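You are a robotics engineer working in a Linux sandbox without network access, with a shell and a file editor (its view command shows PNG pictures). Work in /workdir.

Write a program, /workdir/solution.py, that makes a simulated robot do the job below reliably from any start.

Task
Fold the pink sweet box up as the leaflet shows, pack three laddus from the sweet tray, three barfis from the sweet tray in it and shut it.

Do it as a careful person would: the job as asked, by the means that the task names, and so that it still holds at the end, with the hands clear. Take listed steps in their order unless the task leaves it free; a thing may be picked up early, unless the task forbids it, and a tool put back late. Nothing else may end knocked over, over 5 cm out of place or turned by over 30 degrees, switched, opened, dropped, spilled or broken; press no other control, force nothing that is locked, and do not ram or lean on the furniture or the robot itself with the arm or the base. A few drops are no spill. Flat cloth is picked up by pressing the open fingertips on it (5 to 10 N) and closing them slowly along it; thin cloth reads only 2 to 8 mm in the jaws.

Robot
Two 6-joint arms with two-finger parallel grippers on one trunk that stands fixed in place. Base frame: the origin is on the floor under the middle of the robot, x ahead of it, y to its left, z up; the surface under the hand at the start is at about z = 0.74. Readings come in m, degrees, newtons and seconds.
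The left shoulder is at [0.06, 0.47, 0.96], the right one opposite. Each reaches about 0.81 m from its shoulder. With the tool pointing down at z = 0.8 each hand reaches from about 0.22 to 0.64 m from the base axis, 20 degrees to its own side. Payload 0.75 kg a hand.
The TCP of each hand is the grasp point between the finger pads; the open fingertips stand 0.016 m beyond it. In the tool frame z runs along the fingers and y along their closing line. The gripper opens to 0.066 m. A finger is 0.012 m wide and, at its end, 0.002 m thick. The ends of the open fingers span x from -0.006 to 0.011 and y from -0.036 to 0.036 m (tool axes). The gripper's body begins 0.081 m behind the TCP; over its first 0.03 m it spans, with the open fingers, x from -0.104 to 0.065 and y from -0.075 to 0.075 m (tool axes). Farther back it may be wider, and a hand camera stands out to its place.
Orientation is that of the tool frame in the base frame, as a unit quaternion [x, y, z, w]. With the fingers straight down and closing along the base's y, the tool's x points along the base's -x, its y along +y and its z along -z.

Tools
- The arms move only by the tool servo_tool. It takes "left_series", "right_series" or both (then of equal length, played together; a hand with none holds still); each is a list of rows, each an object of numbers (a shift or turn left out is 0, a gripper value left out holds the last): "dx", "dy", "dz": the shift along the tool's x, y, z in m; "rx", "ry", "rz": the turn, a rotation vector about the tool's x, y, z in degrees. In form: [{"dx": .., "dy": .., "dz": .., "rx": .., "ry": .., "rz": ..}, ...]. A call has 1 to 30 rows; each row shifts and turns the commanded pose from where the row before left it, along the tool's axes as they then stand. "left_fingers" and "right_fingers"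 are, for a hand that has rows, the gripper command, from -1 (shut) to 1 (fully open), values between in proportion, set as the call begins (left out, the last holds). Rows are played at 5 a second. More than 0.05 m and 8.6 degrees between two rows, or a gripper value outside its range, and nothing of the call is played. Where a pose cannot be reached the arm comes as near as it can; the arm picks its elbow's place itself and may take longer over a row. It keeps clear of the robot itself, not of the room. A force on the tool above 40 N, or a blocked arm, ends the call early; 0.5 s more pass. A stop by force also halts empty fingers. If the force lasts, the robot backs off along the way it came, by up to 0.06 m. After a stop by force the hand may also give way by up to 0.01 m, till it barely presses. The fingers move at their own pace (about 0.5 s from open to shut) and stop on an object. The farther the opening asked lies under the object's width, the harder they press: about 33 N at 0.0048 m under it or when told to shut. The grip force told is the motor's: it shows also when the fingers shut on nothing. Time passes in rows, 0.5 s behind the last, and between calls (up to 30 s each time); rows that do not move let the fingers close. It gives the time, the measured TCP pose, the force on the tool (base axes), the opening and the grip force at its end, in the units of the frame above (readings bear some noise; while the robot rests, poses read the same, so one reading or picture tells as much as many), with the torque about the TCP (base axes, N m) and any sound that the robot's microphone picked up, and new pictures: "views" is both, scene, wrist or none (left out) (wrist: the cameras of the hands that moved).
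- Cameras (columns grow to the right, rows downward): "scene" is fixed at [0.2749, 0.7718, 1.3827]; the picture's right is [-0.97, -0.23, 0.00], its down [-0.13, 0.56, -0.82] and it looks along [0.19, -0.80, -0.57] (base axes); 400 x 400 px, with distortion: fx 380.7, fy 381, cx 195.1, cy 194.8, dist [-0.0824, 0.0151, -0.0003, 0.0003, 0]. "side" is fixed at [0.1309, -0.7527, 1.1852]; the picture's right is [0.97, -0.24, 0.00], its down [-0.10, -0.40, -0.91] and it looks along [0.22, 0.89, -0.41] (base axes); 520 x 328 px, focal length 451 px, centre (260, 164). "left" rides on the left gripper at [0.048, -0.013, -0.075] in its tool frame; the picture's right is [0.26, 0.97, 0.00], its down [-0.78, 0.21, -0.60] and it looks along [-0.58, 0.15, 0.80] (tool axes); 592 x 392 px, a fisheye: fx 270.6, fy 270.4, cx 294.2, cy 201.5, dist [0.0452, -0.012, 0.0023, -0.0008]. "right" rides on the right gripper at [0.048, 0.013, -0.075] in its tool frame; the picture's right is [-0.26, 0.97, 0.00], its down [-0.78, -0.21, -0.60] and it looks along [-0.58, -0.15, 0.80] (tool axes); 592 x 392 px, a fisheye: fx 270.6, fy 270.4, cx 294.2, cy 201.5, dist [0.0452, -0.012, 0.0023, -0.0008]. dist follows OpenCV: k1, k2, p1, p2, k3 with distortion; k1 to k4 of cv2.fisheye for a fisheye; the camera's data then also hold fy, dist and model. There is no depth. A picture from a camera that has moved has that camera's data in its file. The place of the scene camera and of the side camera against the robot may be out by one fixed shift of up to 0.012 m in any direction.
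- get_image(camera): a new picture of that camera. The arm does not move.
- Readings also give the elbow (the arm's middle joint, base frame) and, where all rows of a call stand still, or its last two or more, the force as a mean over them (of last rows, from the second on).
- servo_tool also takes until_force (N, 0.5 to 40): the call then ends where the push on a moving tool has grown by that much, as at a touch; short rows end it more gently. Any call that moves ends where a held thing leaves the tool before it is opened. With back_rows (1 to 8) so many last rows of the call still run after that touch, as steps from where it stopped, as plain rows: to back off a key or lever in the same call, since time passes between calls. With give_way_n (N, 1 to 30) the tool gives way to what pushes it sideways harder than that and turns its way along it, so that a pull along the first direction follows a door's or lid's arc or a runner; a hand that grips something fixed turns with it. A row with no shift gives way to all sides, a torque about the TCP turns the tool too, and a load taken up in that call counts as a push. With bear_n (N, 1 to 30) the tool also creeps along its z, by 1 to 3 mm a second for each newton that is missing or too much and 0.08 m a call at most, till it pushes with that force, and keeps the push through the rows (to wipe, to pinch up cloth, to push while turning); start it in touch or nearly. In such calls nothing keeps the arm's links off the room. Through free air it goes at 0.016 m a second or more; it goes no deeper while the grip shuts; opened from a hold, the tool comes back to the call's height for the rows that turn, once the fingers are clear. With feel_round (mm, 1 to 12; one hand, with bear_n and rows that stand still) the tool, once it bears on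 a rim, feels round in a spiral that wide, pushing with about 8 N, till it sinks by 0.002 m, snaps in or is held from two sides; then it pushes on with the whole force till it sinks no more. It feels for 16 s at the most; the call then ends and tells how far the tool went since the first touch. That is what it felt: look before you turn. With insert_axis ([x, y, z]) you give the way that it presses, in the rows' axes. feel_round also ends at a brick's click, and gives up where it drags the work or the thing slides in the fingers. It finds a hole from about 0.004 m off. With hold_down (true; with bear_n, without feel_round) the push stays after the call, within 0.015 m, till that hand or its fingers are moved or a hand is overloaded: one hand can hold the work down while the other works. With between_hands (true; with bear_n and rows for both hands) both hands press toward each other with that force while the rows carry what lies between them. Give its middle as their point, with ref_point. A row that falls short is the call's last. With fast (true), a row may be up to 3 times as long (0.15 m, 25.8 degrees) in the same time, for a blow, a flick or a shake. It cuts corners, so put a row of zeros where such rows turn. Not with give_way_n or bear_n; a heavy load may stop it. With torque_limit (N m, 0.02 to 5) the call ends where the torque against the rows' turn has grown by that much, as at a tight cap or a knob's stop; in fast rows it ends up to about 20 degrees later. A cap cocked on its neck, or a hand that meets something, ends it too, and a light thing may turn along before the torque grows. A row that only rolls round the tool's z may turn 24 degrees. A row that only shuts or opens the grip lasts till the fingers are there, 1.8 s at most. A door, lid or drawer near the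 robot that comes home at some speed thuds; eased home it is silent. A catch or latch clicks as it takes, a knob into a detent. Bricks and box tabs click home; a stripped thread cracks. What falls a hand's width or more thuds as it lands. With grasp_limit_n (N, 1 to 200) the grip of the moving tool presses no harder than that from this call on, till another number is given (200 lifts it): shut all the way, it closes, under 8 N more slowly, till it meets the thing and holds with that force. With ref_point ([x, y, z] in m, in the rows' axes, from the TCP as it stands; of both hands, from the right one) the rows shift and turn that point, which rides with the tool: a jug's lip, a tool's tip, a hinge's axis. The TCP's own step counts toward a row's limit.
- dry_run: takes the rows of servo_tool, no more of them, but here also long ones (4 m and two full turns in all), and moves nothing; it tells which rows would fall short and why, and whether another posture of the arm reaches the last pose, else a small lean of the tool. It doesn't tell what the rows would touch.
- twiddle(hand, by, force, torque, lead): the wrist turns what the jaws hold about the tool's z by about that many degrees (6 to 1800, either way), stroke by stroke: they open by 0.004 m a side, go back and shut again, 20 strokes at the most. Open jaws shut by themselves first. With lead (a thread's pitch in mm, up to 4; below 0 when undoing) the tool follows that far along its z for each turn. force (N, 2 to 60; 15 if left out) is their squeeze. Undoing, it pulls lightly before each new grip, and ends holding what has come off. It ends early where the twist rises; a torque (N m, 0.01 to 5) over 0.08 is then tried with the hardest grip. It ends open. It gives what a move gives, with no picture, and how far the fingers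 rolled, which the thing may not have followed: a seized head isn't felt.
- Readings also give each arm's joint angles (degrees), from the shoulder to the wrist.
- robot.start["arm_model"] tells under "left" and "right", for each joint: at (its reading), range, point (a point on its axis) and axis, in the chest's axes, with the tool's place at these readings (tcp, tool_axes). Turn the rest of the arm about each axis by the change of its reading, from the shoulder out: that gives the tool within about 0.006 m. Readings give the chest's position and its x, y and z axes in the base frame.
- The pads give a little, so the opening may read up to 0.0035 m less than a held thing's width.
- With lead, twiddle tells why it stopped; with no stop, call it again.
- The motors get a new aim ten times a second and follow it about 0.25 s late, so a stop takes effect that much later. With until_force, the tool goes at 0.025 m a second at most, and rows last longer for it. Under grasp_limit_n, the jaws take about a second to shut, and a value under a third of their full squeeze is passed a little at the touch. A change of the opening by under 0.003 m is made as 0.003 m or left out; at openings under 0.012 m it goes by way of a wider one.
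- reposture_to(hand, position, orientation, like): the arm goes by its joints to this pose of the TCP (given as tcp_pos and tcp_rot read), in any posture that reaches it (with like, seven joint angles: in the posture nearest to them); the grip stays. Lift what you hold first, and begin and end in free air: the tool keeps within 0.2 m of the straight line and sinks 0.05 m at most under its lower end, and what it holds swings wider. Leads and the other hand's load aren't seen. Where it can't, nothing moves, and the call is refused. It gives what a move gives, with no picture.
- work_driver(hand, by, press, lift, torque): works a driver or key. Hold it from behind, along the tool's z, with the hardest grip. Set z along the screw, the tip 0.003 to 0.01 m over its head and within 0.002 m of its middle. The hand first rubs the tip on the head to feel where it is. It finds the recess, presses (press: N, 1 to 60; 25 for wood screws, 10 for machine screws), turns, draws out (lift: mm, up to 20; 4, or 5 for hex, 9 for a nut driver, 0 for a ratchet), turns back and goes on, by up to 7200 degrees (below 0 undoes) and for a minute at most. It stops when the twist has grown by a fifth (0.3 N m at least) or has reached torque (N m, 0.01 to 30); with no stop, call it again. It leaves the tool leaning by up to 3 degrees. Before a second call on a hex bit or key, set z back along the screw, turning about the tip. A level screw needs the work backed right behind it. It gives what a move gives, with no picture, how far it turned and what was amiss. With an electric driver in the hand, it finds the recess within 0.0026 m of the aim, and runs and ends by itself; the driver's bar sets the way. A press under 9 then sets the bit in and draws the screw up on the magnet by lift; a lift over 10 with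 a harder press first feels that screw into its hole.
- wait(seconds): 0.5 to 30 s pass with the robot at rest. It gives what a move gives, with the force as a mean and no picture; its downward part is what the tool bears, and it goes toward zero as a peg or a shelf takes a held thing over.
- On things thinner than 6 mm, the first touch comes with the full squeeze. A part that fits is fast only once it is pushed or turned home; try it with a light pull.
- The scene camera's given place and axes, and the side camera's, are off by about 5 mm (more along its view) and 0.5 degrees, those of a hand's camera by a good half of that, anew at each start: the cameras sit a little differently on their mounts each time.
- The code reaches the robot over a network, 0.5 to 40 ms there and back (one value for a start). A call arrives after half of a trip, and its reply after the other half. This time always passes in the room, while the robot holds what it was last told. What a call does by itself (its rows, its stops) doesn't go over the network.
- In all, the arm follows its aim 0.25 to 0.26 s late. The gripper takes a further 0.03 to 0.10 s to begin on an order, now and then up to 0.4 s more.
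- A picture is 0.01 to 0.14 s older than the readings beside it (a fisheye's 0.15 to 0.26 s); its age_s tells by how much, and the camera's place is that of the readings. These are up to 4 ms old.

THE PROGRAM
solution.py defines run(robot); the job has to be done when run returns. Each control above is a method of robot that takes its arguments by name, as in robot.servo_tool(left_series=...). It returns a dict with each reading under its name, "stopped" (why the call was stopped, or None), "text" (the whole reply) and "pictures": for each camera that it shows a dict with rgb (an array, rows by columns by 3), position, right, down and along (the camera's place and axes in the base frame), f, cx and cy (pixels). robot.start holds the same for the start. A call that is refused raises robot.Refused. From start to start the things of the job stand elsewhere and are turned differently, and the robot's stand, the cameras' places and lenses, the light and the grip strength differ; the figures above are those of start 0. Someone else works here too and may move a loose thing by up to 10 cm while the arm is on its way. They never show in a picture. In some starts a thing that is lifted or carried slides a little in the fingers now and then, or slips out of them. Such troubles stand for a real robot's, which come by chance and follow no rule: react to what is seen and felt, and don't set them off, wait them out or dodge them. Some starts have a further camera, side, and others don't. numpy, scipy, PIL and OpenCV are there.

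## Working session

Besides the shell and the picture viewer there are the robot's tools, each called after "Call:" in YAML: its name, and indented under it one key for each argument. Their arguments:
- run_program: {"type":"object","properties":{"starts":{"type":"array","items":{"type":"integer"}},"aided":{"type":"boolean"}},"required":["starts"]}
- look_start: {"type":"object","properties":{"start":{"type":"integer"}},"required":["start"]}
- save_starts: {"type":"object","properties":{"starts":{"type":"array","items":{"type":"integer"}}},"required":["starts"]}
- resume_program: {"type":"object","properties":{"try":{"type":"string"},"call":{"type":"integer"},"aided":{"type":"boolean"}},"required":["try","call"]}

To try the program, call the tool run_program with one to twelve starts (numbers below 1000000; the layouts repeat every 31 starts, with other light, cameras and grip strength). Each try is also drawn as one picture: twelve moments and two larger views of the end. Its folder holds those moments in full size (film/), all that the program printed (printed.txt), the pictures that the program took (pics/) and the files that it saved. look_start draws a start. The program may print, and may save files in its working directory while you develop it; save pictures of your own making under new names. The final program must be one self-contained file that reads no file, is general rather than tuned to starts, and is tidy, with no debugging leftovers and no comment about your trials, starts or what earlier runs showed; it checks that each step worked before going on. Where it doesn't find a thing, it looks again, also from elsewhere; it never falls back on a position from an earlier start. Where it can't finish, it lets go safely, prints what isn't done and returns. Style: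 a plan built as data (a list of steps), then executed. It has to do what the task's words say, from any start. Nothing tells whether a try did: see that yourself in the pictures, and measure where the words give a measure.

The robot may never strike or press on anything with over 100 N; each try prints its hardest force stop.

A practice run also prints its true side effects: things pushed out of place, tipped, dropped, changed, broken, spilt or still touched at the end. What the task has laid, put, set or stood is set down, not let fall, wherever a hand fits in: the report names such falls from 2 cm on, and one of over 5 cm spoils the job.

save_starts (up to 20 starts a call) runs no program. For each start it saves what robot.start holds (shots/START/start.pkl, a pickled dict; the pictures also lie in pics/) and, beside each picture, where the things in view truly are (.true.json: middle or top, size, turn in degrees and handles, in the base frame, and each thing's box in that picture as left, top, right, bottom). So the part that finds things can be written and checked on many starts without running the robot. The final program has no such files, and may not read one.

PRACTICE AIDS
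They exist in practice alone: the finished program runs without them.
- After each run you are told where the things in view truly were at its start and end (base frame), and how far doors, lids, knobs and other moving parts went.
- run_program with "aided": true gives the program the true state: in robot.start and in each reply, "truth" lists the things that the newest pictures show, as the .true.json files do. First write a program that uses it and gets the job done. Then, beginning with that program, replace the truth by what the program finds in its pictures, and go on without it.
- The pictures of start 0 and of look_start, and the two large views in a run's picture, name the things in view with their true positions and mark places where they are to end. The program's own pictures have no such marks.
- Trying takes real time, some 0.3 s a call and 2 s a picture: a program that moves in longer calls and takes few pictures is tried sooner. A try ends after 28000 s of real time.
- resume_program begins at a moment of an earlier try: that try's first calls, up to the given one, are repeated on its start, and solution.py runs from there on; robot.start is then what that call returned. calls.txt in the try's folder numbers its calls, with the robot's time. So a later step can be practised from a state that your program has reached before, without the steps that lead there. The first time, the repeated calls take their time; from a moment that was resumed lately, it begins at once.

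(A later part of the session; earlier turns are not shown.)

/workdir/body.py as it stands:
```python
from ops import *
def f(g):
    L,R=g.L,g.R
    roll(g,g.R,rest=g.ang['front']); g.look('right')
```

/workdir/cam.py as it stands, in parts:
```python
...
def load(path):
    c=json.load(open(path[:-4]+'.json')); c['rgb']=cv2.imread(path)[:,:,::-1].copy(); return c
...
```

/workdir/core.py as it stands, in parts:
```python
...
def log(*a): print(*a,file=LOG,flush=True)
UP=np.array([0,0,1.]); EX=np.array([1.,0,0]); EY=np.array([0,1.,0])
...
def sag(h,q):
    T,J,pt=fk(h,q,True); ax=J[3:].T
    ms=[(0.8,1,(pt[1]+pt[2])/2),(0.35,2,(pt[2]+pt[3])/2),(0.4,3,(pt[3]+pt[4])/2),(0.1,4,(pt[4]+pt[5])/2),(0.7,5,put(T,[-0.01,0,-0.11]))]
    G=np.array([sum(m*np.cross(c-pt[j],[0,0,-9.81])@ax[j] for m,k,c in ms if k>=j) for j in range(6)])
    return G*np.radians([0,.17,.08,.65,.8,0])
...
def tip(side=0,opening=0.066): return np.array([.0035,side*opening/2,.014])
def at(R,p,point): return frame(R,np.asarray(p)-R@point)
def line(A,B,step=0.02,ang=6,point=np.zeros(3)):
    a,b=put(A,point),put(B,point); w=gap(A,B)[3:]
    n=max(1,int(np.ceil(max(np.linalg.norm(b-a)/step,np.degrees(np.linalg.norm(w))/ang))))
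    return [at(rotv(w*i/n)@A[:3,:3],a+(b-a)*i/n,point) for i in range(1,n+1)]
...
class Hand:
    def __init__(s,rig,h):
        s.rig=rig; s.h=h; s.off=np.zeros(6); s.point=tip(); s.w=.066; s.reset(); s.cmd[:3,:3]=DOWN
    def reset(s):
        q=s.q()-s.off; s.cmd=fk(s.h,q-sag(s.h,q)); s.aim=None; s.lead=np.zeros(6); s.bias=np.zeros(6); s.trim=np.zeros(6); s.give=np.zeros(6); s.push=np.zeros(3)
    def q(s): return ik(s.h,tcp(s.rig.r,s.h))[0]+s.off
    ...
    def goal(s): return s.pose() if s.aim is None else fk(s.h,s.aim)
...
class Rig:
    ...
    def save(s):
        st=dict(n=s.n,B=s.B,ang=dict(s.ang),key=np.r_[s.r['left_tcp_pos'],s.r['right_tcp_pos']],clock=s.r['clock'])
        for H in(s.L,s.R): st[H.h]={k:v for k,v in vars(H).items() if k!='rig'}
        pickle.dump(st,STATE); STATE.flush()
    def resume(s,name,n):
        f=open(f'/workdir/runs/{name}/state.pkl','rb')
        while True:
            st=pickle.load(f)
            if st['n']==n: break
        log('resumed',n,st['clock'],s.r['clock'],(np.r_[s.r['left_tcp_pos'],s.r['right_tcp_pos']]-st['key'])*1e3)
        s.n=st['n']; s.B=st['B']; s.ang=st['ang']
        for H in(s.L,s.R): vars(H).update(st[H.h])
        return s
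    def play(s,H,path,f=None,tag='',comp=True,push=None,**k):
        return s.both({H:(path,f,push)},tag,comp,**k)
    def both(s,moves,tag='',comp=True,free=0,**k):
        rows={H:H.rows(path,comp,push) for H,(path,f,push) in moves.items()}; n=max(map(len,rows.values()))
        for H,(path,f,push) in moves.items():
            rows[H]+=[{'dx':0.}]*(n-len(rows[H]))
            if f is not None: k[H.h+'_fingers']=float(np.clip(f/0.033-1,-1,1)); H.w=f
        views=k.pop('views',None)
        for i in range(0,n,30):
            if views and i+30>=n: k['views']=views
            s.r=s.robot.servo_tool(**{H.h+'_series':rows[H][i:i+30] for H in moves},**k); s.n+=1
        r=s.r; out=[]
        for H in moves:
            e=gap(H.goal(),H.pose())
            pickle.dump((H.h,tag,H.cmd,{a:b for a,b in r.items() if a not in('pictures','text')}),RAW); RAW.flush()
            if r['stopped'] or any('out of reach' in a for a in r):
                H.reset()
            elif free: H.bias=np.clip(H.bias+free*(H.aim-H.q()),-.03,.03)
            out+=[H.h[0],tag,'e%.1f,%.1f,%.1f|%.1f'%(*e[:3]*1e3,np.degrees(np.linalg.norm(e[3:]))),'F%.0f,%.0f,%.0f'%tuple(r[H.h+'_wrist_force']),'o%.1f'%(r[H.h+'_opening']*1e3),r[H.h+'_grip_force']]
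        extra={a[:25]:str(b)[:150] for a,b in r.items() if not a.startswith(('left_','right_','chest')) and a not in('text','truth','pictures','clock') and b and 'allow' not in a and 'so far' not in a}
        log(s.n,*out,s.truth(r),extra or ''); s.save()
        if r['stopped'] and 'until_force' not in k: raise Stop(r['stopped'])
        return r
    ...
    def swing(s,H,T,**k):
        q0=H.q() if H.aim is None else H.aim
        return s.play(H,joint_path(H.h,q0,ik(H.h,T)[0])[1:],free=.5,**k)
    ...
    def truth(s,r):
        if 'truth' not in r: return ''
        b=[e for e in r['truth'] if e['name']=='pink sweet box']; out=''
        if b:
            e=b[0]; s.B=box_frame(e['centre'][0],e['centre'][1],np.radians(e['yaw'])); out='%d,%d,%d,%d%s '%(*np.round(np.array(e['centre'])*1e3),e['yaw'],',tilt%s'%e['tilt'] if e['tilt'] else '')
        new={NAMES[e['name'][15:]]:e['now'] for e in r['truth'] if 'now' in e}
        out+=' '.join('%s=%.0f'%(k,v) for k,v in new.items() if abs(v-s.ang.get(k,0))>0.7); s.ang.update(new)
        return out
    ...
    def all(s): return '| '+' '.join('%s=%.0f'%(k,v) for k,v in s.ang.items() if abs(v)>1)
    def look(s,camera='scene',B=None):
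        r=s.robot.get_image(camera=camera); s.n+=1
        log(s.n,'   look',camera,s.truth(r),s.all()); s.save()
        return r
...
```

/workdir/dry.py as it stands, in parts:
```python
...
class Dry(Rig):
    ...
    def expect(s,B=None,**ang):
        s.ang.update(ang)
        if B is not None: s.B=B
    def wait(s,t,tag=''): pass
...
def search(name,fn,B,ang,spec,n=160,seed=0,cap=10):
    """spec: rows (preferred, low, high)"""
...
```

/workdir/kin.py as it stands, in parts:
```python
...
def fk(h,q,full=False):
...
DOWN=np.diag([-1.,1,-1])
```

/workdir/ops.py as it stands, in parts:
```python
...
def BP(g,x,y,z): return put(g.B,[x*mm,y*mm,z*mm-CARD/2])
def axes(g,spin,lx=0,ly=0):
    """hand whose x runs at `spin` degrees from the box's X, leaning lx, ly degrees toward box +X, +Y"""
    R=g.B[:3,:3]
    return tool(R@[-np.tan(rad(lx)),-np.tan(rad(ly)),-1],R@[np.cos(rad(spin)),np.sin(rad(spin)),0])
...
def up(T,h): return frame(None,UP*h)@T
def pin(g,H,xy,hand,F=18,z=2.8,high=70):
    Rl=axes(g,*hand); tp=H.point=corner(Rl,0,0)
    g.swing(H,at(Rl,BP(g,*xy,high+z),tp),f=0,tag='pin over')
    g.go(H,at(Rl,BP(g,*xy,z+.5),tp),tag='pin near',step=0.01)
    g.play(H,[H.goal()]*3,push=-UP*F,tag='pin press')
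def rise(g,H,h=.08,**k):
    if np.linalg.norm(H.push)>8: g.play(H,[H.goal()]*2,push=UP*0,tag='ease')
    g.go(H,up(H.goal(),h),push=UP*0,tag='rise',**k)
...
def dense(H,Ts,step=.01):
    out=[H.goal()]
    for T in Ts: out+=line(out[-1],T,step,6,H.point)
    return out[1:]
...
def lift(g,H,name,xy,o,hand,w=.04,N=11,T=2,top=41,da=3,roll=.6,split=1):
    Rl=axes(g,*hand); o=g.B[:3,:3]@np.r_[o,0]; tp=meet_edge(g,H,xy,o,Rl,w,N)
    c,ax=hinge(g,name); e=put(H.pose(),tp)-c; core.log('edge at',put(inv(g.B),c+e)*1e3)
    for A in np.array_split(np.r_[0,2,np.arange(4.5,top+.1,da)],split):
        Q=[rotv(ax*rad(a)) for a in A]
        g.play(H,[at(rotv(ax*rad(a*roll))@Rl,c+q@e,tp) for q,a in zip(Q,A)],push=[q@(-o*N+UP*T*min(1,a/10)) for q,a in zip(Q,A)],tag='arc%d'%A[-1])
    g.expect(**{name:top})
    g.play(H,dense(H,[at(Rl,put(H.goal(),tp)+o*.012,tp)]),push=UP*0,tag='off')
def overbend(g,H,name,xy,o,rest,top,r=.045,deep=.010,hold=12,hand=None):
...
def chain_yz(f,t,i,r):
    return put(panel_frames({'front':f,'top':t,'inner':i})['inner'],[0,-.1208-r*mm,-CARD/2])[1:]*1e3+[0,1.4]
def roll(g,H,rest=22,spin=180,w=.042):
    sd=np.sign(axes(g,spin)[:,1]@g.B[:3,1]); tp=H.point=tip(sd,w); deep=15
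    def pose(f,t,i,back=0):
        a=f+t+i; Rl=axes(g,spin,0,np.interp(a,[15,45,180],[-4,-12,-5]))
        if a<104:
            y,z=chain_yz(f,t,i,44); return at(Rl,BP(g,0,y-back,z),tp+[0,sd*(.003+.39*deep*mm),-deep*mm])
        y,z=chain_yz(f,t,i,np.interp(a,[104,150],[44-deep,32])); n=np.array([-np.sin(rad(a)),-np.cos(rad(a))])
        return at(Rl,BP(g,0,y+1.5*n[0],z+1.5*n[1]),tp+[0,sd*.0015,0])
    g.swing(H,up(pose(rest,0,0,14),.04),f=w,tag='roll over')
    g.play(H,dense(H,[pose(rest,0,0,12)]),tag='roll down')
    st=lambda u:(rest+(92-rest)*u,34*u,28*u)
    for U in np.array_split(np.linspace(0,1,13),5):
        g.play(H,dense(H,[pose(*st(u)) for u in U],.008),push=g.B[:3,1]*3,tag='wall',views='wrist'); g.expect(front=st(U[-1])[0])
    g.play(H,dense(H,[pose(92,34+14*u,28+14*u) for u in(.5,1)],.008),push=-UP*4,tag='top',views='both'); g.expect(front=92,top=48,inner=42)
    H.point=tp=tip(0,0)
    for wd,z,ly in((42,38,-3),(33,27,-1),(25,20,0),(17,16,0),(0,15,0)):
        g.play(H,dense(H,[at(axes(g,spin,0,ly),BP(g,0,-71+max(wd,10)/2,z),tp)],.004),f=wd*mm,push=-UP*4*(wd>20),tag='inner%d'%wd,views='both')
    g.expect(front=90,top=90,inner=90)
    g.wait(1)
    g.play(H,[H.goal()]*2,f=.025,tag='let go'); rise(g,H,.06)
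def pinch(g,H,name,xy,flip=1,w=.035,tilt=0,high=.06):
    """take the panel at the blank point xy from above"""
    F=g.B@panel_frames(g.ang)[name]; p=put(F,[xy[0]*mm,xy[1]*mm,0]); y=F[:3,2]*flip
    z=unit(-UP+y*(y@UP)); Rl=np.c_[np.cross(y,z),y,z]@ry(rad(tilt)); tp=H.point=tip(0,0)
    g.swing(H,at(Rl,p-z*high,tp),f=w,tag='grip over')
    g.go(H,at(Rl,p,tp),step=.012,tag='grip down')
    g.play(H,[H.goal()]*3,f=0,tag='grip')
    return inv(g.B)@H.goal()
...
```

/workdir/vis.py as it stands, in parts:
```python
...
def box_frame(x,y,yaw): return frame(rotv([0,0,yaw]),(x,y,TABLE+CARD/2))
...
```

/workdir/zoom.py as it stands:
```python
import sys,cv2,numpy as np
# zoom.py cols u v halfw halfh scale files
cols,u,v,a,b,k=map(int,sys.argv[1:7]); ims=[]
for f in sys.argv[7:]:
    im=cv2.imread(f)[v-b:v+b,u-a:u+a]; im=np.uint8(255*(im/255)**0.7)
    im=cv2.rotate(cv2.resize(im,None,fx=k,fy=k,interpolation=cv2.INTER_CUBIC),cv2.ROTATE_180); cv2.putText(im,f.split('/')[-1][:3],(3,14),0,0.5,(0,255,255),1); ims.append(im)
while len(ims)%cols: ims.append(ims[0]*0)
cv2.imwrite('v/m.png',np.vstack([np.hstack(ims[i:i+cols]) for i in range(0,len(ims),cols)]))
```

Call:
resume_program:
  try: "035_start0"
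  call: 136
  aided: true

```text
start 0: the program ran to its end; ended at 307 s after 17 calls; force stops 0; side effects: sweet box is still touched; sweet box inner is still touched; picture: runs/038_start0/film.png
truly, at the start (base frame, m): pink sweet box middle [0.381, 0.105, 0.741], turned -58.0 degrees; laddu middle [0.314, -0.228, 0.76], turned -97.0 degrees; pink sweet box inside top [0.383, 0.106, 0.743], turned -58.0 degrees; laddu middle [0.464, -0.22, 0.76], turned -177.0 degrees; laddu middle [0.389, -0.224, 0.76], turned -137.0 degrees; barfi middle [0.46, -0.144, 0.754], turned 89.0 degrees; barfi middle [0.385, -0.148, 0.754], turned 94.0 degrees; barfi middle [0.31, -0.152, 0.754], turned 99.0 degrees; sweet tray middle [0.387, -0.186, 0.747], turned 93.0 degrees; pink sweet box front wall middle [0.304, 0.056, 0.741], turned to -0.0 degrees (shut 90.0, open 0.0); pink sweet box wall top middle [0.282, 0.043, 0.741], turned to -0.0 degrees (shut 90.0, open 0.0); pink sweet box inner wall middle [0.26, 0.029, 0.741], turned to 0.0 degrees (shut 90.0, open 0.0); pink sweet box left front ear middle [0.241, 0.152, 0.741], turned to -0.0 degrees (shut 90.0, open 0.0); pink sweet box left side middle [0.321, 0.202, 0.741], turned to 0.0 degrees (shut 90.0, open 0.0); pink sweet box right front ear middle [0.362, -0.041, 0.741], turned to -0.0 degrees (shut 90.0, open 0.0); pink sweet box right side middle [0.442, 0.008, 0.741], turned to 0.0 degrees (shut 90.0, open 0.0)
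truly, at the end (base frame, m): pink sweet box middle [0.347, 0.118, 0.741], turned -25.0 degrees; laddu middle [0.314, -0.228, 0.76], turned -97.0 degrees; pink sweet box inside top [0.348, 0.119, 0.743], turned -25.0 degrees; laddu middle [0.464, -0.22, 0.76], turned -177.0 degrees; laddu middle [0.389, -0.224, 0.76], turned -137.0 degrees; barfi middle [0.46, -0.144, 0.754], turned 89.0 degrees; barfi middle [0.385, -0.148, 0.754], turned 94.0 degrees; barfi middle [0.31, -0.152, 0.754], turned 99.0 degrees; pink sweet box inner wall middle [0.319, 0.058, 0.802], turned to 40.8 degrees (shut 90.0, open 0.0); pink sweet box back wall middle [0.386, 0.201, 0.742], turned to 0.0 degrees (shut 90.0, open 0.0); pink sweet box wall top middle [0.311, 0.04, 0.786], turned to 38.0 degrees (shut 90.0, open 0.0); pink sweet box right back ear middle [0.44, 0.151, 0.767], turned to 80.8 degrees (shut 90.0, open 0.0); pink sweet box front wall middle [0.314, 0.047, 0.762], turned to 67.4 degrees (shut 90.0, open 0.0); pink sweet box left back ear middle [0.314, 0.21, 0.767], turned to 81.1 degrees (shut 90.0, open 0.0); pink sweet box right front ear middle [0.378, 0.028, 0.768], turned to 85.1 degrees (shut 90.0, open 0.0); pink sweet box left front ear middle [0.259, 0.084, 0.767], turned to 85.7 degrees (shut 90.0, open 0.0)
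truly, parts that move: pink sweet box front wall turns from 90 (shut) to 0 (open) degrees: -0 at the start, -0 to 91.9 on the way, 67.4 at the end; pink sweet box wall top turns from 90 (shut) to 0 (open) degrees: -0 at the start, -0 to 64.8 on the way, 38 at the end; pink sweet box inner wall turns from 90 (shut) to 0 (open) degrees: 0 at the start, 0 to 71.7 on the way, 40.8 at the end; pink sweet box left front ear turns from 90 (shut) to 0 (open) degrees: -0 at the start, -0 to 103.1 on the way, 85.7 at the end; pink sweet box left side turns from 90 (shut) to 0 (open) degrees: 0 at the start, 0 to 82.7 on the way, 82.7 at the end; pink sweet box right front ear turns from 90 (shut) to 0 (open) degrees: -0 at the start, -0 to 98.7 on the way, 85.1 at the end; pink sweet box right side turns from 90 (shut) to 0 (open) degrees: 0 at the start, 0 to 82.2 on the way, 82.2 at the end; pink sweet box back wall turns from 90 (shut) to 0 (open) degrees: 0 at the start, 0 to 0.1 on the way, 0 at the end
```

```bash
cd /workdir && ./lg 150 | grep -v " over e\|let go"; ls $(./last)/pics/*right.png; python zoom.py 4 300 200 150 120 1 $(ls $(./last)/pics/*right.png | tail -9 | head -8)
```

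```text
resumed 136 284.2 284.2 [ 0.1 -0.1  0.2 -0.1  0.  -0.2]
139 r wall e0.7,-2.3,-1.9|0.5 F-1,-3,0 o41.1 0.1 346,115,-25 inner=2 top=3 front=21 
140 r wall e1.6,-0.8,1.8|0.4 F-3,-7,4 o41.1 0.1 346,116,-25 inner=15 top=30 front=31 
141 r wall e2.7,0.1,3.6|0.8 F-2,-5,2 o41.4 0.0 346,116,-25 inner=12 top=43 front=57 fearR=80 
142 r wall e2.9,0.9,5.0|1.0 F-2,-5,2 o41.8 0.0 346,116,-25 inner=10 top=40 front=77 fearR=86 fearL=87 
143 r wall e2.7,0.6,5.8|0.8 F-2,-6,3 o41.4 0.1 346,116,-25 inner=12 top=41 front=92 fearR=99 fearL=103 
144 r top e2.6,0.5,3.9|0.8 F-0,-3,4 o42.2 1.0 346,116,-25 inner=28 top=56 front=89 fearR=96 fearL=96 
145 r inner42 e2.6,0.3,10.0|1.2 F-4,-6,11 o42.2 0.2 346,116,-25 inner=27 top=65 front=91 fearR=98 fearL=98 
146 r inner33 e3.9,3.2,20.5|1.7 F-5,-12,20 o35.5 7.6 346,116,-25 inner=30 fearR=98 
147 r inner25 e4.3,4.3,27.0|2.1 F-2,-7,29 o28.5 11.2 347,117,-25 top=62 inner=36 
148 r inner17 e3.8,3.9,30.9|2.0 F-4,-8,22 o21.8 16.1 347,117,-25 top=60 inner=43 
149 r inner0 e3.4,3.8,31.7|1.9 F-5,-12,22 o12.9 32.1 347,117,-25 top=53 inner=68 fearR=96 fearL=95 
150 wait 1 347,118,-25 inner=72
153    look right 347,118,-25  | front=68 top=38 inner=41 sideL=83 fearL=86 bearL=81 sideR=82 fearR=85 bearR=81
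/workdir/runs/038_start0/pics/173_right.png
/workdir/runs/038_start0/pics/174_right.png
/workdir/runs/038_start0/pics/175_right.png
/workdir/runs/038_start0/pics/176_right.png
/workdir/runs/038_start0/pics/177_right.png
/workdir/runs/038_start0/pics/178_right.png
/workdir/runs/038_start0/pics/179_right.png
/workdir/runs/038_start0/pics/180_right.png
/workdir/runs/038_start0/pics/181_right.png
/workdir/runs/038_start0/pics/182_right.png
/workdir/runs/038_start0/pics/183_right.png
/workdir/runs/038_start0/pics/187_right.png
```

View /workdir/v/m.png

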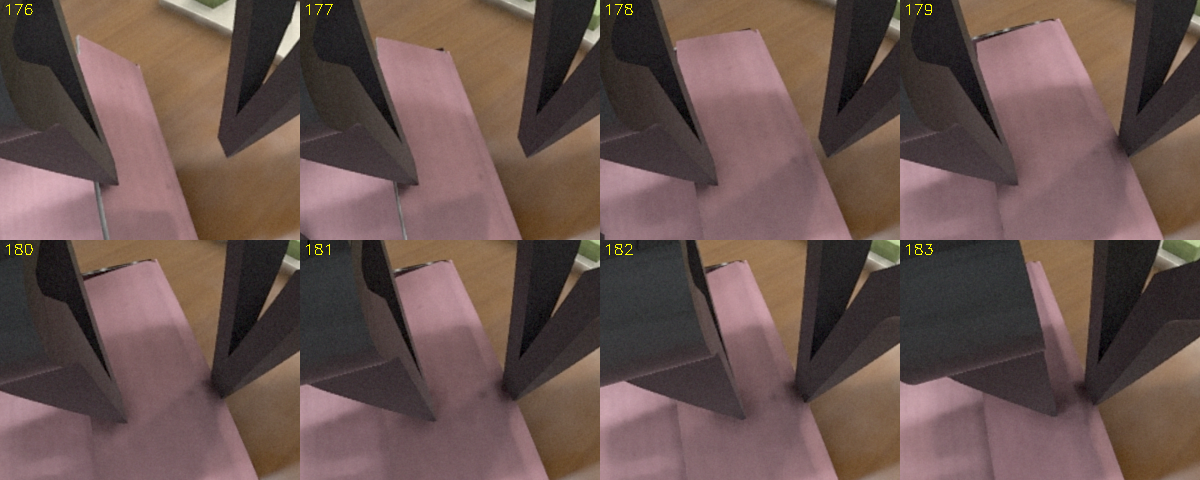

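```bash
cd /workdir && python - <<'E'
s=open('/workdir/ops.py').read()
a=s.index("def roll("); b=s.index("def pinch(")
s=s[:a]+'''def roll(g,H,rest=15,spin=180,w=.054,r=31):
    sd=np.sign(axes(g,spin)[:,1]@g.B[:3,1]); tp=H.point=tip(sd,w); deep=15; Y=g.B[:3,1]
    def pose(f,t,i,back=0):
        a=f+t+i; Rl=axes(g,spin,0,np.interp(a,[15,45,180],[-4,-12,-15]))
        if a<104:
            y,z=chain_yz(f,t,i,44); return at(Rl,BP(g,0,y-back,z),tp+[0,sd*(.003+.39*deep*mm),-deep*mm])
        y,z=chain_yz(f,t,i,np.interp(a,[104,150],[44-deep,r])); n=np.array([-np.sin(rad(a)),-np.cos(rad(a))])
        return at(Rl,BP(g,0,y+1.5*n[0],z+1.5*n[1]),tp+[0,sd*.0015,0])
    g.swing(H,up(pose(rest,0,0,14),.04),f=w,tag='roll over')
    g.play(H,dense(H,[pose(rest,0,0,12)]),tag='roll down')
    st=lambda u:(rest+(92-rest)*u,42*u,14*u)
    g.play(H,dense(H,[pose(*st(u)) for u in np.linspace(0,1,13)],.008),push=Y*3,tag='wall'); g.expect(front=92)
    g.play(H,dense(H,[pose(91,42+28*u,14+8*u) for u in(.33,.67,1)],.008),push=-UP*5+Y*3,tag='top',views='wrist'); g.expect(front=92)
    for a in(190,205,220,235,250,262,270):
        t=np.interp(a,[180,225],[70,90]); y,z=chain_yz(90,t,a-90-t,np.interp(a,[180,240],[r,r+2])); ly=np.interp(a,[200,262],[-15,0])
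        wd=(y+70.4)/np.cos(rad(ly))*mm; H.point=tip(sd,wd)
        g.play(H,dense(H,[at(axes(g,spin,0,ly),BP(g,0,y,z),H.point)],.006),f=wd*(a<270),push=-UP*np.interp(a,[235,270],[8,3]),tag='inner%d'%a,views='wrist')
    g.expect(front=90)
    g.wait(1)
    g.play(H,[H.goal()]*2,f=.025,push=UP*0,tag='let go'); rise(g,H,.06)
'''+s[b:]
open('/workdir/ops.py','w').write(s)
E
```

```text
(no output)
```

Call:
resume_program:
  try: "035_start0"
  call: 136
  aided: true

```text
start 0: the program ran to its end; ended at 298 s after 7 calls; force stops 0; side effects: sweet box is still touched; sweet box front is still touched; sweet box inner is still touched; picture: runs/039_start0/film.png
truly, at the start (base frame, m): pink sweet box middle [0.381, 0.105, 0.741], turned -58.0 degrees; laddu middle [0.314, -0.228, 0.76], turned -97.0 degrees; pink sweet box inside top [0.383, 0.106, 0.743], turned -58.0 degrees; laddu middle [0.464, -0.22, 0.76], turned -177.0 degrees; laddu middle [0.389, -0.224, 0.76], turned -137.0 degrees; barfi middle [0.46, -0.144, 0.754], turned 89.0 degrees; barfi middle [0.385, -0.148, 0.754], turned 94.0 degrees; barfi middle [0.31, -0.152, 0.754], turned 99.0 degrees; sweet tray middle [0.387, -0.186, 0.747], turned 93.0 degrees; pink sweet box front wall middle [0.304, 0.056, 0.741], turned to -0.0 degrees (shut 90.0, open 0.0); pink sweet box wall top middle [0.282, 0.043, 0.741], turned to -0.0 degrees (shut 90.0, open 0.0); pink sweet box inner wall middle [0.26, 0.029, 0.741], turned to 0.0 degrees (shut 90.0, open 0.0); pink sweet box left front ear middle [0.241, 0.152, 0.741], turned to -0.0 degrees (shut 90.0, open 0.0); pink sweet box left side middle [0.321, 0.202, 0.741], turned to 0.0 degrees (shut 90.0, open 0.0); pink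 sweet box right front ear middle [0.362, -0.041, 0.741], turned to -0.0 degrees (shut 90.0, open 0.0); pink sweet box right side middle [0.442, 0.008, 0.741], turned to 0.0 degrees (shut 90.0, open 0.0)
truly, at the end (base frame, m): pink sweet box middle [0.347, 0.117, 0.741], turned -25.0 degrees; laddu middle [0.314, -0.228, 0.76], turned -97.0 degrees; pink sweet box inside top [0.348, 0.119, 0.743], turned -25.0 degrees; laddu middle [0.464, -0.22, 0.76], turned -177.0 degrees; laddu middle [0.389, -0.224, 0.76], turned -137.0 degrees; barfi middle [0.46, -0.144, 0.754], turned 89.0 degrees; barfi middle [0.385, -0.148, 0.754], turned 94.0 degrees; barfi middle [0.31, -0.152, 0.754], turned 99.0 degrees; pink sweet box inner wall middle [0.327, 0.074, 0.771], turned to 38.7 degrees (shut 90.0, open 0.0); pink sweet box wall top middle [0.319, 0.056, 0.786], turned to 96.6 degrees (shut 90.0, open 0.0); pink sweet box front wall middle [0.318, 0.054, 0.764], turned to 87.9 degrees (shut 90.0, open 0.0); pink sweet box back wall middle [0.386, 0.2, 0.742], turned to 0.0 degrees (shut 90.0, open 0.0); pink sweet box right front ear middle [0.377, 0.031, 0.764], turned to 89.6 degrees (shut 90.0, open 0.0); pink sweet box right back ear middle [0.437, 0.152, 0.764], turned to 80.8 degrees (shut 90.0, open 0.0); pink sweet box left front ear middle [0.262, 0.084, 0.764], turned to 89.6 degrees (shut 90.0, open 0.0); pink sweet box left back ear middle [0.317, 0.208, 0.764], turned to 81.1 degrees (shut 90.0, open 0.0)
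truly, parts that move: pink sweet box front wall turns from 90 (shut) to 0 (open) degrees: -0 at the start, -0 to 87.9 on the way, 87.9 at the end; pink sweet box wall top turns from 90 (shut) to 0 (open) degrees: -0 at the start, -0 to 96.6 on the way, 96.6 at the end; pink sweet box inner wall turns from 90 (shut) to 0 (open) degrees: 0 at the start, 0 to 38.7 on the way, 38.7 at the end; pink sweet box left front ear turns from 90 (shut) to 0 (open) degrees: -0 at the start, -0 to 93.7 on the way, 89.6 at the end; pink sweet box left side turns from 90 (shut) to 0 (open) degrees: 0 at the start, 0 to 82.7 on the way, 82.7 at the end; pink sweet box right front ear turns from 90 (shut) to 0 (open) degrees: -0 at the start, -0 to 94.2 on the way, 89.6 at the end; pink sweet box right side turns from 90 (shut) to 0 (open) degrees: 0 at the start, 0 to 82.2 on the way, 82.2 at the end; pink sweet box back wall turns from 90 (shut) to 0 (open) degrees: 0 at the start, 0 to 0 on the way, 0 at the end
```

```bash
cd /workdir && ./lg 190 | grep -v " over e"
```

```text
resumed 136 284.2 284.2 [ 0.1 -0.1  0.2 -0.1  0.  -0.2]
139 r wall e2.3,1.3,5.0|0.7 F-2,-5,3 o53.6 0.1 347,117,-25 inner=13 top=47 front=85 fearR=92 fearL=89 
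140 r top e2.6,2.3,3.7|1.2 F-1,-2,4 o54.0 1.0 347,117,-25 top=71 inner=18 front=87 fearR=94 fearL=94 
141 r inner190 e-0.2,-3.1,-3.3|0.6 F-2,-3,4 o40.3 0.0 347,117,-25 top=93 inner=16 front=85 fearR=89 fearL=89 
142 r inner205 e0.1,-2.5,-0.9|0.4 F-2,-3,6 o40.3 0.3 347,117,-25 top=91 inner=28 front=86 
143 r inner220 e0.6,-2.0,-1.9|0.3 F-1,-1,3 o33.3 1.2 347,117,-25 inner=39 top=97 front=88 {'stopped': 'stopped in row 2 (right hand): the held thing left the tool; the commanded pose is now 
STOP stopped in row 2 (right hand): the held thing left the tool; the commanded pose is now the measured one
143 r inner220 e0.6,-2.0,-1.9|0.3 F-1,-1,3 o33.3 1.2 347,117,741,-25 inner=39 top=97 front=88 {'stopped': 'stopped in row 2 (right hand): the held thing left the tool; the commanded pose is now the measured one', 'stoppe
STOP stopped in row 2 (right hand): the held thing left the tool; the commanded pose is now the measured one
```

```bash
cd /workdir
python - <<'E'
s=open('/workdir/core.py').read()
s=s.replace("""s.w=.066; s.reset(); s.cmd[:3,:3]=DOWN
    def reset(s):
        q=s.q()-s.off; s.cmd=fk(s.h,q-sag(s.h,q)); s.aim=None; s.lead=np.zeros(6); s.bias=np.zeros(6); s.trim=np.zeros(6); s.give=np.zeros(6); s.push=np.zeros(3)""",
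"""s.w=.066; s.give=np.zeros(6); s.push=np.zeros(3); s.reset(.8); s.cmd[:3,:3]=DOWN
    def reset(s,k=.15):
        q=s.q()-s.off; s.cmd=fk(s.h,q-k*sag(s.h,q)); s.aim=None; s.lead=np.zeros(6); s.bias=np.zeros(6)""")
s=s.replace("""        if r['stopped'] and 'until_force' not in k: raise""","""        if r['stopped'] and 'held thing' in r['stopped']:
            return s.both({H:(line(H.goal(),path[-1],.006),None,None) for H,(path,f,push) in moves.items()},tag+' on',**k)
        if r['stopped'] and 'until_force' not in k: raise""")
open('/workdir/core.py','w').write(s)
E
sed -i "s/g.look('right')/rise(g,L); park(g,L); park(g,R); g.look('scene'); g.look('side')/" body.py
```

```text
(no output)
```

Call:
resume_program:
  try: "035_start0"
  call: 136
  aided: true

```text
start 0: the program ran to its end; ended at 318 s after 23 calls; force stops 0; side effects: none; picture: runs/040_start0/film.png
truly, at the start (base frame, m): pink sweet box middle [0.381, 0.105, 0.741], turned -58.0 degrees; laddu middle [0.314, -0.228, 0.76], turned -97.0 degrees; pink sweet box inside top [0.383, 0.106, 0.743], turned -58.0 degrees; laddu middle [0.464, -0.22, 0.76], turned -177.0 degrees; laddu middle [0.389, -0.224, 0.76], turned -137.0 degrees; barfi middle [0.46, -0.144, 0.754], turned 89.0 degrees; barfi middle [0.385, -0.148, 0.754], turned 94.0 degrees; barfi middle [0.31, -0.152, 0.754], turned 99.0 degrees; sweet tray middle [0.387, -0.186, 0.747], turned 93.0 degrees; pink sweet box front wall middle [0.304, 0.056, 0.741], turned to -0.0 degrees (shut 90.0, open 0.0); pink sweet box wall top middle [0.282, 0.043, 0.741], turned to -0.0 degrees (shut 90.0, open 0.0); pink sweet box inner wall middle [0.26, 0.029, 0.741], turned to 0.0 degrees (shut 90.0, open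 0.0); pink sweet box left front ear middle [0.241, 0.152, 0.741], turned to -0.0 degrees (shut 90.0, open 0.0); pink sweet box left side middle [0.321, 0.202, 0.741], turned to 0.0 degrees (shut 90.0, open 0.0); pink sweet box right front ear middle [0.362, -0.041, 0.741], turned to -0.0 degrees (shut 90.0, open 0.0); pink sweet box right side middle [0.442, 0.008, 0.741], turned to 0.0 degrees (shut 90.0, open 0.0)
truly, at the end (base frame, m): pink sweet box middle [0.353, 0.128, 0.742], turned -25.0 degrees; laddu middle [0.314, -0.228, 0.76], turned -97.0 degrees; pink sweet box inside top [0.354, 0.129, 0.743], turned -25.0 degrees; laddu middle [0.464, -0.22, 0.76], turned -177.0 degrees; laddu middle [0.389, -0.224, 0.76], turned -137.0 degrees; barfi middle [0.46, -0.144, 0.754], turned 89.0 degrees; barfi middle [0.385, -0.148, 0.754], turned 94.0 degrees; barfi middle [0.31, -0.152, 0.754], turned 99.0 degrees; pink sweet box left lid wing middle [0.336, 0.336, 0.742], turned to 0.1 degrees (shut 90.0, open 0.0); pink sweet box left back ear middle [0.32, 0.22, 0.767], turned to 81.0 degrees (shut 90.0, open 0.0); sweet tray middle [0.387, -0.186, 0.747], turned 93.0 degrees; pink sweet box lid middle [0.429, 0.289, 0.741], turned to 0.1 degrees (shut 90.0, open 0.0); pink sweet box back wall middle [0.392, 0.211, 0.742], turned to -0.1 degrees (shut 90.0, open 0.0); pink sweet box lid flap middle [0.464, 0.363, 0.742], turned to 0.0 degrees (shut 90.0, open 0.0); pink sweet box left side middle [0.268, 0.168, 0.764], turned to 83.0 degrees (shut 90.0, open 0.0); pink sweet box right back ear middle [0.446, 0.161, 0.767], turned to 80.7 degrees (shut 90.0, open 0.0)
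truly, parts that move: pink sweet box front wall turns from 90 (shut) to 0 (open) degrees: -0 at the start, -0 to 88.6 on the way, 50.8 at the end; pink sweet box wall top turns from 90 (shut) to 0 (open) degrees: -0 at the start, -0 to 97.7 on the way, 56.3 at the end; pink sweet box inner wall turns from 90 (shut) to 0 (open) degrees: 0 at the start, 0 to 75.6 on the way, 39 at the end; pink sweet box left front ear turns from 90 (shut) to 0 (open) degrees: -0 at the start, -0 to 93.1 on the way, 85.7 at the end; pink sweet box left side turns from 90 (shut) to 0 (open) degrees: 0 at the start, 0 to 83 on the way, 83 at the end; pink sweet box right front ear turns from 90 (shut) to 0 (open) degrees: -0 at the start, -0 to 94.4 on the way, 81 at the end; pink sweet box right side turns from 90 (shut) to 0 (open) degrees: 0 at the start, 0 to 82.2 on the way, 82.2 at the end; pink sweet box back wall turns from 90 (shut) to 0 (open) degrees: 0 at the start, -0.1 to 2.4 on the way, -0.1 at the end
```

```bash
cd /workdir && ./lg 190 | grep -v " over e"
```

```text
resumed 136 284.2 284.2 [ 0.1 -0.1  0.2 -0.1  0.  -0.2]
139 r wall e1.8,1.1,4.7|0.9 F-3,-4,3 o53.6 0.1 347,117,-25 inner=13 top=48 front=84 fearR=92 fearL=88 
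140 r top e2.1,2.3,3.6|0.8 F-1,-2,5 o54.0 1.0 347,117,-25 top=71 inner=18 front=86 fearR=94 fearL=93 
141 r inner190 e-0.6,-3.1,-3.0|0.6 F-2,-3,4 o40.3 0.0 347,117,-25 top=92 inner=16 front=85 fearR=89 fearL=89 
142 r inner205 e-0.1,-2.2,-1.5|0.3 F-2,-3,6 o40.3 0.4 347,117,-25 inner=28 front=86 
143 r inner220 e0.2,-1.8,-0.8|0.4 F0,0,3 o32.6 1.3 347,117,-25 top=97 inner=37 front=88 {'stopped': 'stopped in row 2 (right hand): the held thing left the tool; the commanded pose is now th
144 r inner220 on e0.3,-1.6,-0.4|0.4 F-2,-5,1 o32.9 2.7 347,117,-25 inner=36 
145 r inner235 e1.7,1.0,7.9|0.8 F0,-0,2 o29.6 0.4 349,120,-25 inner=39 {'stopped': 'stopped in row 2 (right hand): the held thing left the tool; the commanded pose is now the measured one', 
146 r inner235 on e1.8,1.5,8.5|0.6 F-2,-5,6 o28.1 4.6 349,120,-25  
147 r inner250 e1.0,1.1,10.2|0.6 F-2,-2,1 o20.0 5.8 350,122,-25 top=98 inner=55 {'stopped': 'stopped in row 1 (right hand): the held thing left the tool; the commanded pose is now the measur
148 r inner250 on e1.8,2.2,10.1|0.9 F-2,-5,4 o20.0 5.8 351,124,-25  
149 r inner262 e2.0,3.6,11.7|1.0 F-3,-7,2 o16.3 13.1 353,128,-25 top=91 inner=69 
  !! unreachable -0.008909743818331428 [63.4 70.5 26.5  0.  83.  88.4]
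150 r inner270 e1.2,2.1,12.5|1.0 F-4,-8,4 o15.5 32.7 353,128,-25 top=89 inner=73 
151 wait 1 354,129,-25 top=87 inner=76
  !! unreachable -0.008909743818331428 [63.4 70.5 26.5  0.  83.  88.4]
  !! unreachable -0.008909743818331428 [63.4 70.5 26.5  0.  83.  88.4]
152 r let go e2.8,5.0,19.8|1.4 F-4,-5,-1 o24.1 4.3 353,127,744,-25,tilt2 top=85 inner=59 back=2 
158    look scene 353,128,-25  | front=51 top=56 inner=39 sideL=83 fearL=86 bearL=81 sideR=82 fearR=81 bearR=81
159    look side 353,128,-25  | front=51 top=56 inner=39 sideL=83 fearL=86 bearL=81 sideR=82 fearR=81 bearR=81
143 r inner220 e0.2,-1.8,-0.8|0.4 F0,0,3 o32.6 1.3 347,117,741,-25 top=97 inner=37 front=88 {'stopped': 'stopped in row 2 (right hand): the held thing left the tool; the commanded pose is now the measured one', 'stopped 
145 r inner235 e1.7,1.0,7.9|0.8 F0,-0,2 o29.6 0.4 349,120,741,-25 inner=39 {'stopped': 'stopped in row 2 (right hand): the held thing left the tool; the commanded pose is now the measured one', 'stopped in row 2 (right h
147 r inner250 e1.0,1.1,10.2|0.6 F-2,-2,1 o20.0 5.8 350,122,742,-25 top=98 inner=55 {'stopped': 'stopped in row 1 (right hand): the held thing left the tool; the commanded pose is now the measured one', 'stopped in row 1
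```

```bash
cd /workdir && python - <<'E'
s=open('/workdir/core.py').read()
s=s.replace("e=b[0]; s.B=box_frame(","e=b[0]; s.Bt=box_frame(")
s=s.replace("""        log(s.n,'   look',camera,s.truth(r),s.all()); s.save()""","""        log(s.n,'   look',camera,s.truth(r),s.all()); s.B=s.Bt; s.save()""")
s=s.replace("s.n=st['n']; s.B=st['B']","s.n=st['n']; s.Bt=s.B=st['B']")
s=s.replace("""extra={a[:25]:str(b)[:150] for a,b in r.items() if not a.startswith(('left_','right_','chest'))""","""extra={a[:12]:str(b)[:70] for a,b in r.items() if not a.startswith(('left_','right_','chest','stopped '))""")
open('/workdir/core.py','w').write(s)
s=open('/workdir/ops.py').read()
s=s.replace("for a in(190,205,220,235,250,262,270):","for a in(190,205,220,235,247):").replace("f=wd*(a<270),push=-UP*np.interp(a,[235,270],[8,3]),tag='inner%d'%a,views='wrist')","f=wd,push=-UP*np.interp(a,[190,235],[7,16]),tag='inner%d'%a)")
s=s.replace("""    g.expect(front=90)
    g.wait(1)""","""    H.point=tip(-sd,wd); T=at(axes(g,spin),BP(g,0,-70.4,9),H.point)
    g.play(H,dense(H,[T],.003),push=-UP*18,tag='deep')
    H.point=tip(0,0); T=at(axes(g,spin),BP(g,0,-65.6,9),H.point)
    g.play(H,dense(H,[T,T,T],.003),f=0,push=-UP*2,tag='squeeze')
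    g.expect(front=90)
    g.wait(2)""")
open('/workdir/ops.py','w').write(s)
E
sed -i '$d' lg; echo 'grep -h "out of reach" $(/workdir/last)/log.txt | cut -c1-220 | head -2' >> lg
```

```text
(no output)
```

Call:
resume_program:
  try: "035_start0"
  call: 136
  aided: true

```text
start 0: the program ran to its end; ended at 314 s after 20 calls; force stops 0; side effects: none; picture: runs/041_start0/film.png
truly, at the start (base frame, m): pink sweet box middle [0.381, 0.105, 0.741], turned -58.0 degrees; laddu middle [0.314, -0.228, 0.76], turned -97.0 degrees; pink sweet box inside top [0.383, 0.106, 0.743], turned -58.0 degrees; laddu middle [0.464, -0.22, 0.76], turned -177.0 degrees; laddu middle [0.389, -0.224, 0.76], turned -137.0 degrees; barfi middle [0.46, -0.144, 0.754], turned 89.0 degrees; barfi middle [0.385, -0.148, 0.754], turned 94.0 degrees; barfi middle [0.31, -0.152, 0.754], turned 99.0 degrees; sweet tray middle [0.387, -0.186, 0.747], turned 93.0 degrees; pink sweet box front wall middle [0.304, 0.056, 0.741], turned to -0.0 degrees (shut 90.0, open 0.0); pink sweet box wall top middle [0.282, 0.043, 0.741], turned to -0.0 degrees (shut 90.0, open 0.0); pink sweet box inner wall middle [0.26, 0.029, 0.741], turned to 0.0 degrees (shut 90.0, open 0.0); pink sweet box left front ear middle [0.241, 0.152, 0.741], turned to -0.0 degrees (shut 90.0, open 0.0); pink sweet box left side middle [0.321, 0.202, 0.741], turned to 0.0 degrees (shut 90.0, open 0.0); pink sweet box right front ear middle [0.362, -0.041, 0.741], turned to -0.0 degrees (shut 90.0, open 0.0); pink sweet box right side middle [0.442, 0.008, 0.741], turned to 0.0 degrees (shut 90.0, open 0.0)
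truly, at the end (base frame, m): pink sweet box middle [0.347, 0.115, 0.741], turned -25.0 degrees; laddu middle [0.314, -0.228, 0.76], turned -97.0 degrees; pink sweet box inside top [0.347, 0.117, 0.743], turned -25.0 degrees; laddu middle [0.464, -0.22, 0.76], turned -177.0 degrees; laddu middle [0.389, -0.224, 0.76], turned -137.0 degrees; barfi middle [0.46, -0.144, 0.754], turned 89.0 degrees; barfi middle [0.385, -0.148, 0.754], turned 94.0 degrees; barfi middle [0.31, -0.152, 0.754], turned 99.0 degrees; pink sweet box left lid wing middle [0.329, 0.323, 0.742], turned to 0.1 degrees (shut 90.0, open 0.0); sweet tray middle [0.387, -0.186, 0.747], turned 93.0 degrees; pink sweet box left back ear middle [0.315, 0.207, 0.765], turned to 81.1 degrees (shut 90.0, open 0.0); pink sweet box lid middle [0.422, 0.277, 0.742], turned to -0.0 degrees (shut 90.0, open 0.0); pink sweet box lid flap middle [0.457, 0.351, 0.742], turned to 0.0 degrees (shut 90.0, open 0.0); pink sweet box back wall middle [0.385, 0.199, 0.742], turned to 0.0 degrees (shut 90.0, open 0.0); pink sweet box left side middle [0.263, 0.154, 0.764], turned to 88.5 degrees (shut 90.0, open 0.0); pink sweet box right back ear middle [0.437, 0.15, 0.765], turned to 80.8 degrees (shut 90.0, open 0.0)
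truly, parts that move: pink sweet box front wall turns from 90 (shut) to 0 (open) degrees: -0 at the start, -0 to 89.9 on the way, 89.6 at the end; pink sweet box wall top turns from 90 (shut) to 0 (open) degrees: -0 at the start, -0 to 96.2 on the way, 75.5 at the end; pink sweet box inner wall turns from 90 (shut) to 0 (open) degrees: 0 at the start, 0 to 108.2 on the way, 103.3 at the end; pink sweet box left front ear turns from 90 (shut) to 0 (open) degrees: -0 at the start, -0 to 91.4 on the way, 89.6 at the end; pink sweet box left side turns from 90 (shut) to 0 (open) degrees: 0 at the start, 0 to 88.5 on the way, 88.5 at the end; pink sweet box right front ear turns from 90 (shut) to 0 (open) degrees: -0 at the start, -0 to 93.9 on the way, 89.6 at the end; pink sweet box right side turns from 90 (shut) to 0 (open) degrees: 0 at the start, 0 to 88.5 on the way, 88.5 at the end; pink sweet box back wall turns from 90 (shut) to 0 (open) degrees: 0 at the start, 0 to 0 on the way, 0 at the end
```

```bash
cd /workdir && ./lg 190 | grep -v " over e"
```

```text
resumed 136 284.2 284.2 [ 0.1 -0.1  0.2 -0.1  0.  -0.2]
139 r wall e2.3,1.2,4.9|0.9 F-3,-5,2 o53.6 0.1 347,117,-25 inner=12 top=48 front=85 fearR=92 fearL=89 
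140 r top e2.6,2.1,3.8|0.9 F-1,-1,5 o54.0 1.0 347,117,-25 top=73 inner=17 fearR=94 fearL=91 
141 r inner190 e0.2,-2.7,-1.2|0.2 F-2,-5,6 o40.0 0.2 347,117,-25 top=92 front=82 fearR=89 fearL=89 
142 r inner205 e0.4,-2.5,-2.0|0.5 F-2,-3,8 o40.3 0.5 347,117,-25 top=82 inner=43 front=84 
143 r inner220 e-1.3,-5.9,-9.8|1.2 F-1,-2,4 o32.6 1.0 347,117,-25 front=88 inner=60 top=94 
144 r inner235 e-0.2,-3.5,-7.9|0.6 F-0,1,7 o29.2 2.5 347,117,-25 inner=62 top=96 
145 r inner247 e1.1,-0.2,-4.0|0.4 F2,4,6 o23.7 4.5 347,116,-25  
146 r deep e1.6,0.5,0.5|0.7 F-2,-2,15 o23.7 9.7 347,116,-25  
147 r squeeze e1.3,-0.1,0.8|0.5 F3,6,0 o8.1 24.3 347,116,-25 inner=108 front=90 top=72 
148 wait 2 347,116,-25 
149 r let go e2.0,1.0,4.1|0.6 F-0,-2,-0 o25.2 0.1 347,116,-25 inner=104 top=74 
155    look scene 347,115,-25  | front=90 top=76 inner=103 sideL=88 fearL=90 bearL=81 sideR=88 fearR=90 bearR=81
156    look side 347,115,-25  | front=90 top=76 inner=103 sideL=88 fearL=90 bearL=81 sideR=88 fearR=90 bearR=81
```

```bash
cd /workdir
python - <<'E'
import pickle
f=open('runs/041_start0/raw.pkl','rb'); ks=set()
try:
  while 1: h,tag,c,r=pickle.load(f); ks|=set(r)
except EOFError: print(ks)
E
grep -i "click\|sound" runs/041_start0/calls.txt runs/041_start0/printed.txt | head -3; tail -12 runs/041_start0/calls.txt | cut -c1-150; python - <<'E'
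import cv2,glob,numpy as np
fs=sorted(glob.glob('/workdir/runs/041_start0/pics/*.png'))[-2:]
a=cv2.imread(fs[0])[190:360,120:330]; b=cv2.imread(fs[1])[90:260,150:380]
o=np.hstack([a,b]); cv2.imwrite('/workdir/v/m.png',cv2.resize(np.uint8(255*(o/255)**.75),None,fx=2.5,fy=2.5,interpolation=cv2.INTER_CUBIC))
E
```

```text
{'left_tcp_rot', 'right_wrist_force', 'left_joint angles', 'right_elbow', 'right_tcp_rot', 'chest position', 'left_wrist_force', 'right_wrist_torque', 'right_tcp_pos', 'right_grip_force', "left joints allow a turn about the tool's z of", 'right_opening', 'left_wrist_torque', 'clock', 'stopped', 'left_tcp_pos', 'left_grip_force', 'left_elbow', 'chest axes', 'truth', "right joints allow a turn about the tool's z of", 'right_joint angles', 'left_opening'}
145 299.6 s servo_tool
146 301.3 s servo_tool
147 302.8 s servo_tool
148 305.3 s wait
149 306.3 s servo_tool
150 307.6 s servo_tool
151 308.5 s servo_tool
152 309.9 s servo_tool
153 311.8 s servo_tool
154 314.3 s servo_tool
155 314.4 s get_image
156 314.4 s get_image
```

View /workdir/v/m.png

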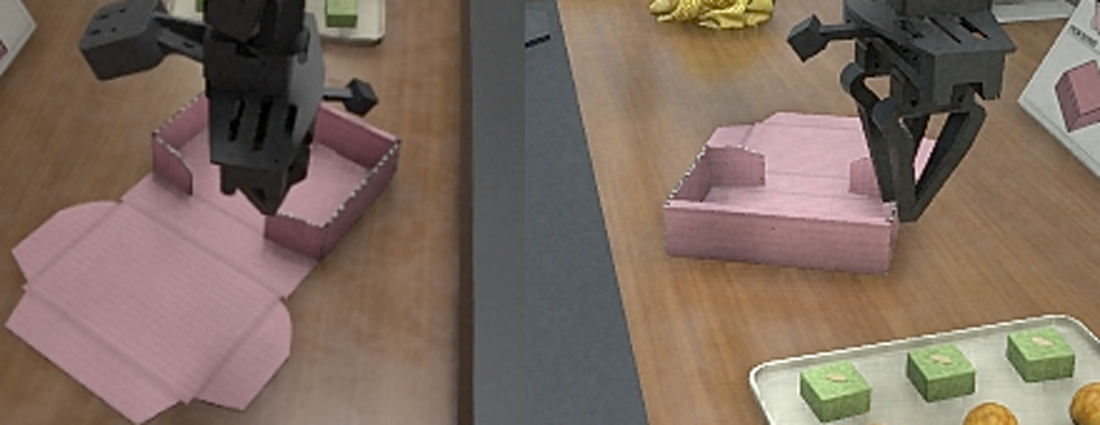

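```bash
cd /workdir && cat >> ops.py <<'E'
FLAPS={'sideL':((-1,0),136.5,45),'sideR':((1,0),136.5,45),'wingL':((-1,0),125,38.2),'wingR':((1,0),125,38.2),'tuck':((0,1),281,39)}
def flap(g,H,name,along,spin,side_lean,over_lean,top,roll=.6,hold=10):
    o,edge,r=FLAPS[name]; o=np.array(o); t=np.abs(o[::-1]); xy=o*edge+t*along
    lift(g,H,name,xy,o,(spin,*(o*9+t*side_lean)),roll=roll)
    overbend(g,H,name,xy,o,14,top,r=r*mm,hand=(spin,*(o*over_lean+t*side_lean)),hold=hold)
def move(g,H,K,goals,lift=0.):
    Bs=[g.B]
    for B in goals: Bs+=line(Bs[-1],B,.008,2.5)
    g.play(H,[up(B@K,lift) for B in Bs[1:]],tag="shift"); g.expect(Bs[-1]); g.B=Bs[-1]
E
cat > d3.py <<'E'
from dry import *
import sys
A=dict(sideL=89,sideR=89,fearL=90,fearR=90,bearL=81,bearR=81,front=90,top=90,inner=90)
def mk(h,name,top):
    def f(g,px,py,ps,plx,ply,along,spin,sl,ol,roll):
        H,O=(g.L,g.R) if h=='L' else (g.R,g.L)
        pin(g,O,(px,py),(ps,plx,ply)); flap(g,H,name,along,spin,sl,ol,top,roll/10)
    return f
def wing(tag,B,h,name,spin,A=A):
    s=FLAPS[name][0][0]
    search(tag+' '+h+name,mk(h,name,155),B,A,[(-s*45,-70,70),(185,160,210),(spin,spin-60,spin+60),(-s*26,-35,35),(0,-20,20),(185,172,205),(spin,spin,spin),(0,-8,8),(s*0+25,15,35),(6,3,7)],n=50)
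k=sys.argv[1]
if k=='W':
    B=box_frame(.51,.10,rad(90)); wing(k,B,'L','wingR',90); wing(k,B,'R','wingL',90,dict(A,wingR=90))
if k=='C':
    B=box_frame(.272,.07,rad(-88)); wing(k,B,'L','wingL',-90); wing(k,B,'R','wingR',-90,dict(A,wingL=90))
if k=='T':
  for B in(box_frame(.33,.03,rad(-12)),box_frame(.31,.03,rad(-35))):
    for spin in(0,180):
      search('T%d'%spin,mk('L','tuck',160),B,dict(A,wingL=90,wingR=90),[(0,-25,25),(130,120,170),(spin,spin-60,spin+60),(0,-20,20),(-26,-38,-10),(0,-25,25),(spin,spin,spin),(0,-8,8),(25,10,35),(6,3,7)],n=40)
E
export OMP_NUM_THREADS=1; (python d3.py W; python d3.py C) > v/o1.txt & python d3.py T > v/o2.txt; wait; cat v/o1.txt v/o2.txt
```

```text
W LwingR [-40, 192, 92, -31, 1, 187, 90, -1, 21, 3] {}
W RwingL [42, 192, 114, 29, 0, 197, 90, 0, 20, 4] {'q5': 8, 'arms': 5, 'fing': -2}
C LwingL [70, 176, -85, 33, -2, 192, -90, -1, 20, 5] {}
C RwingR [-45, 193, -90, -22, -1, 192, -90, 2, 19, 3] {'jump': -2, 'q2': -10, 'q3': -14, 'arms': -1, 'fing': 1}
T0 [-1, 120, -10, -1, -36, 7, 0, -6, 24, 4] {'jump': -337, 'q2': 7, 'q6': -13, 'table': 10, 'box': 8}
T180 [-4, 120, 179, 0, -32, 9, 180, -2, 25, 4] {'q2': 4, 'box': 7}
T0 [-25, 120, 56, 20, -34, -10, 0, -8, 25, 7] {'jump': -334, 'q2': 6, 'q6': -11, 'arms': -4, 'table': 1, 'box': -5}
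T180 [2, 120, 189, 2, -36, 8, 180, -4, 31, 4] {'q2': 8, 'box': 9}
```

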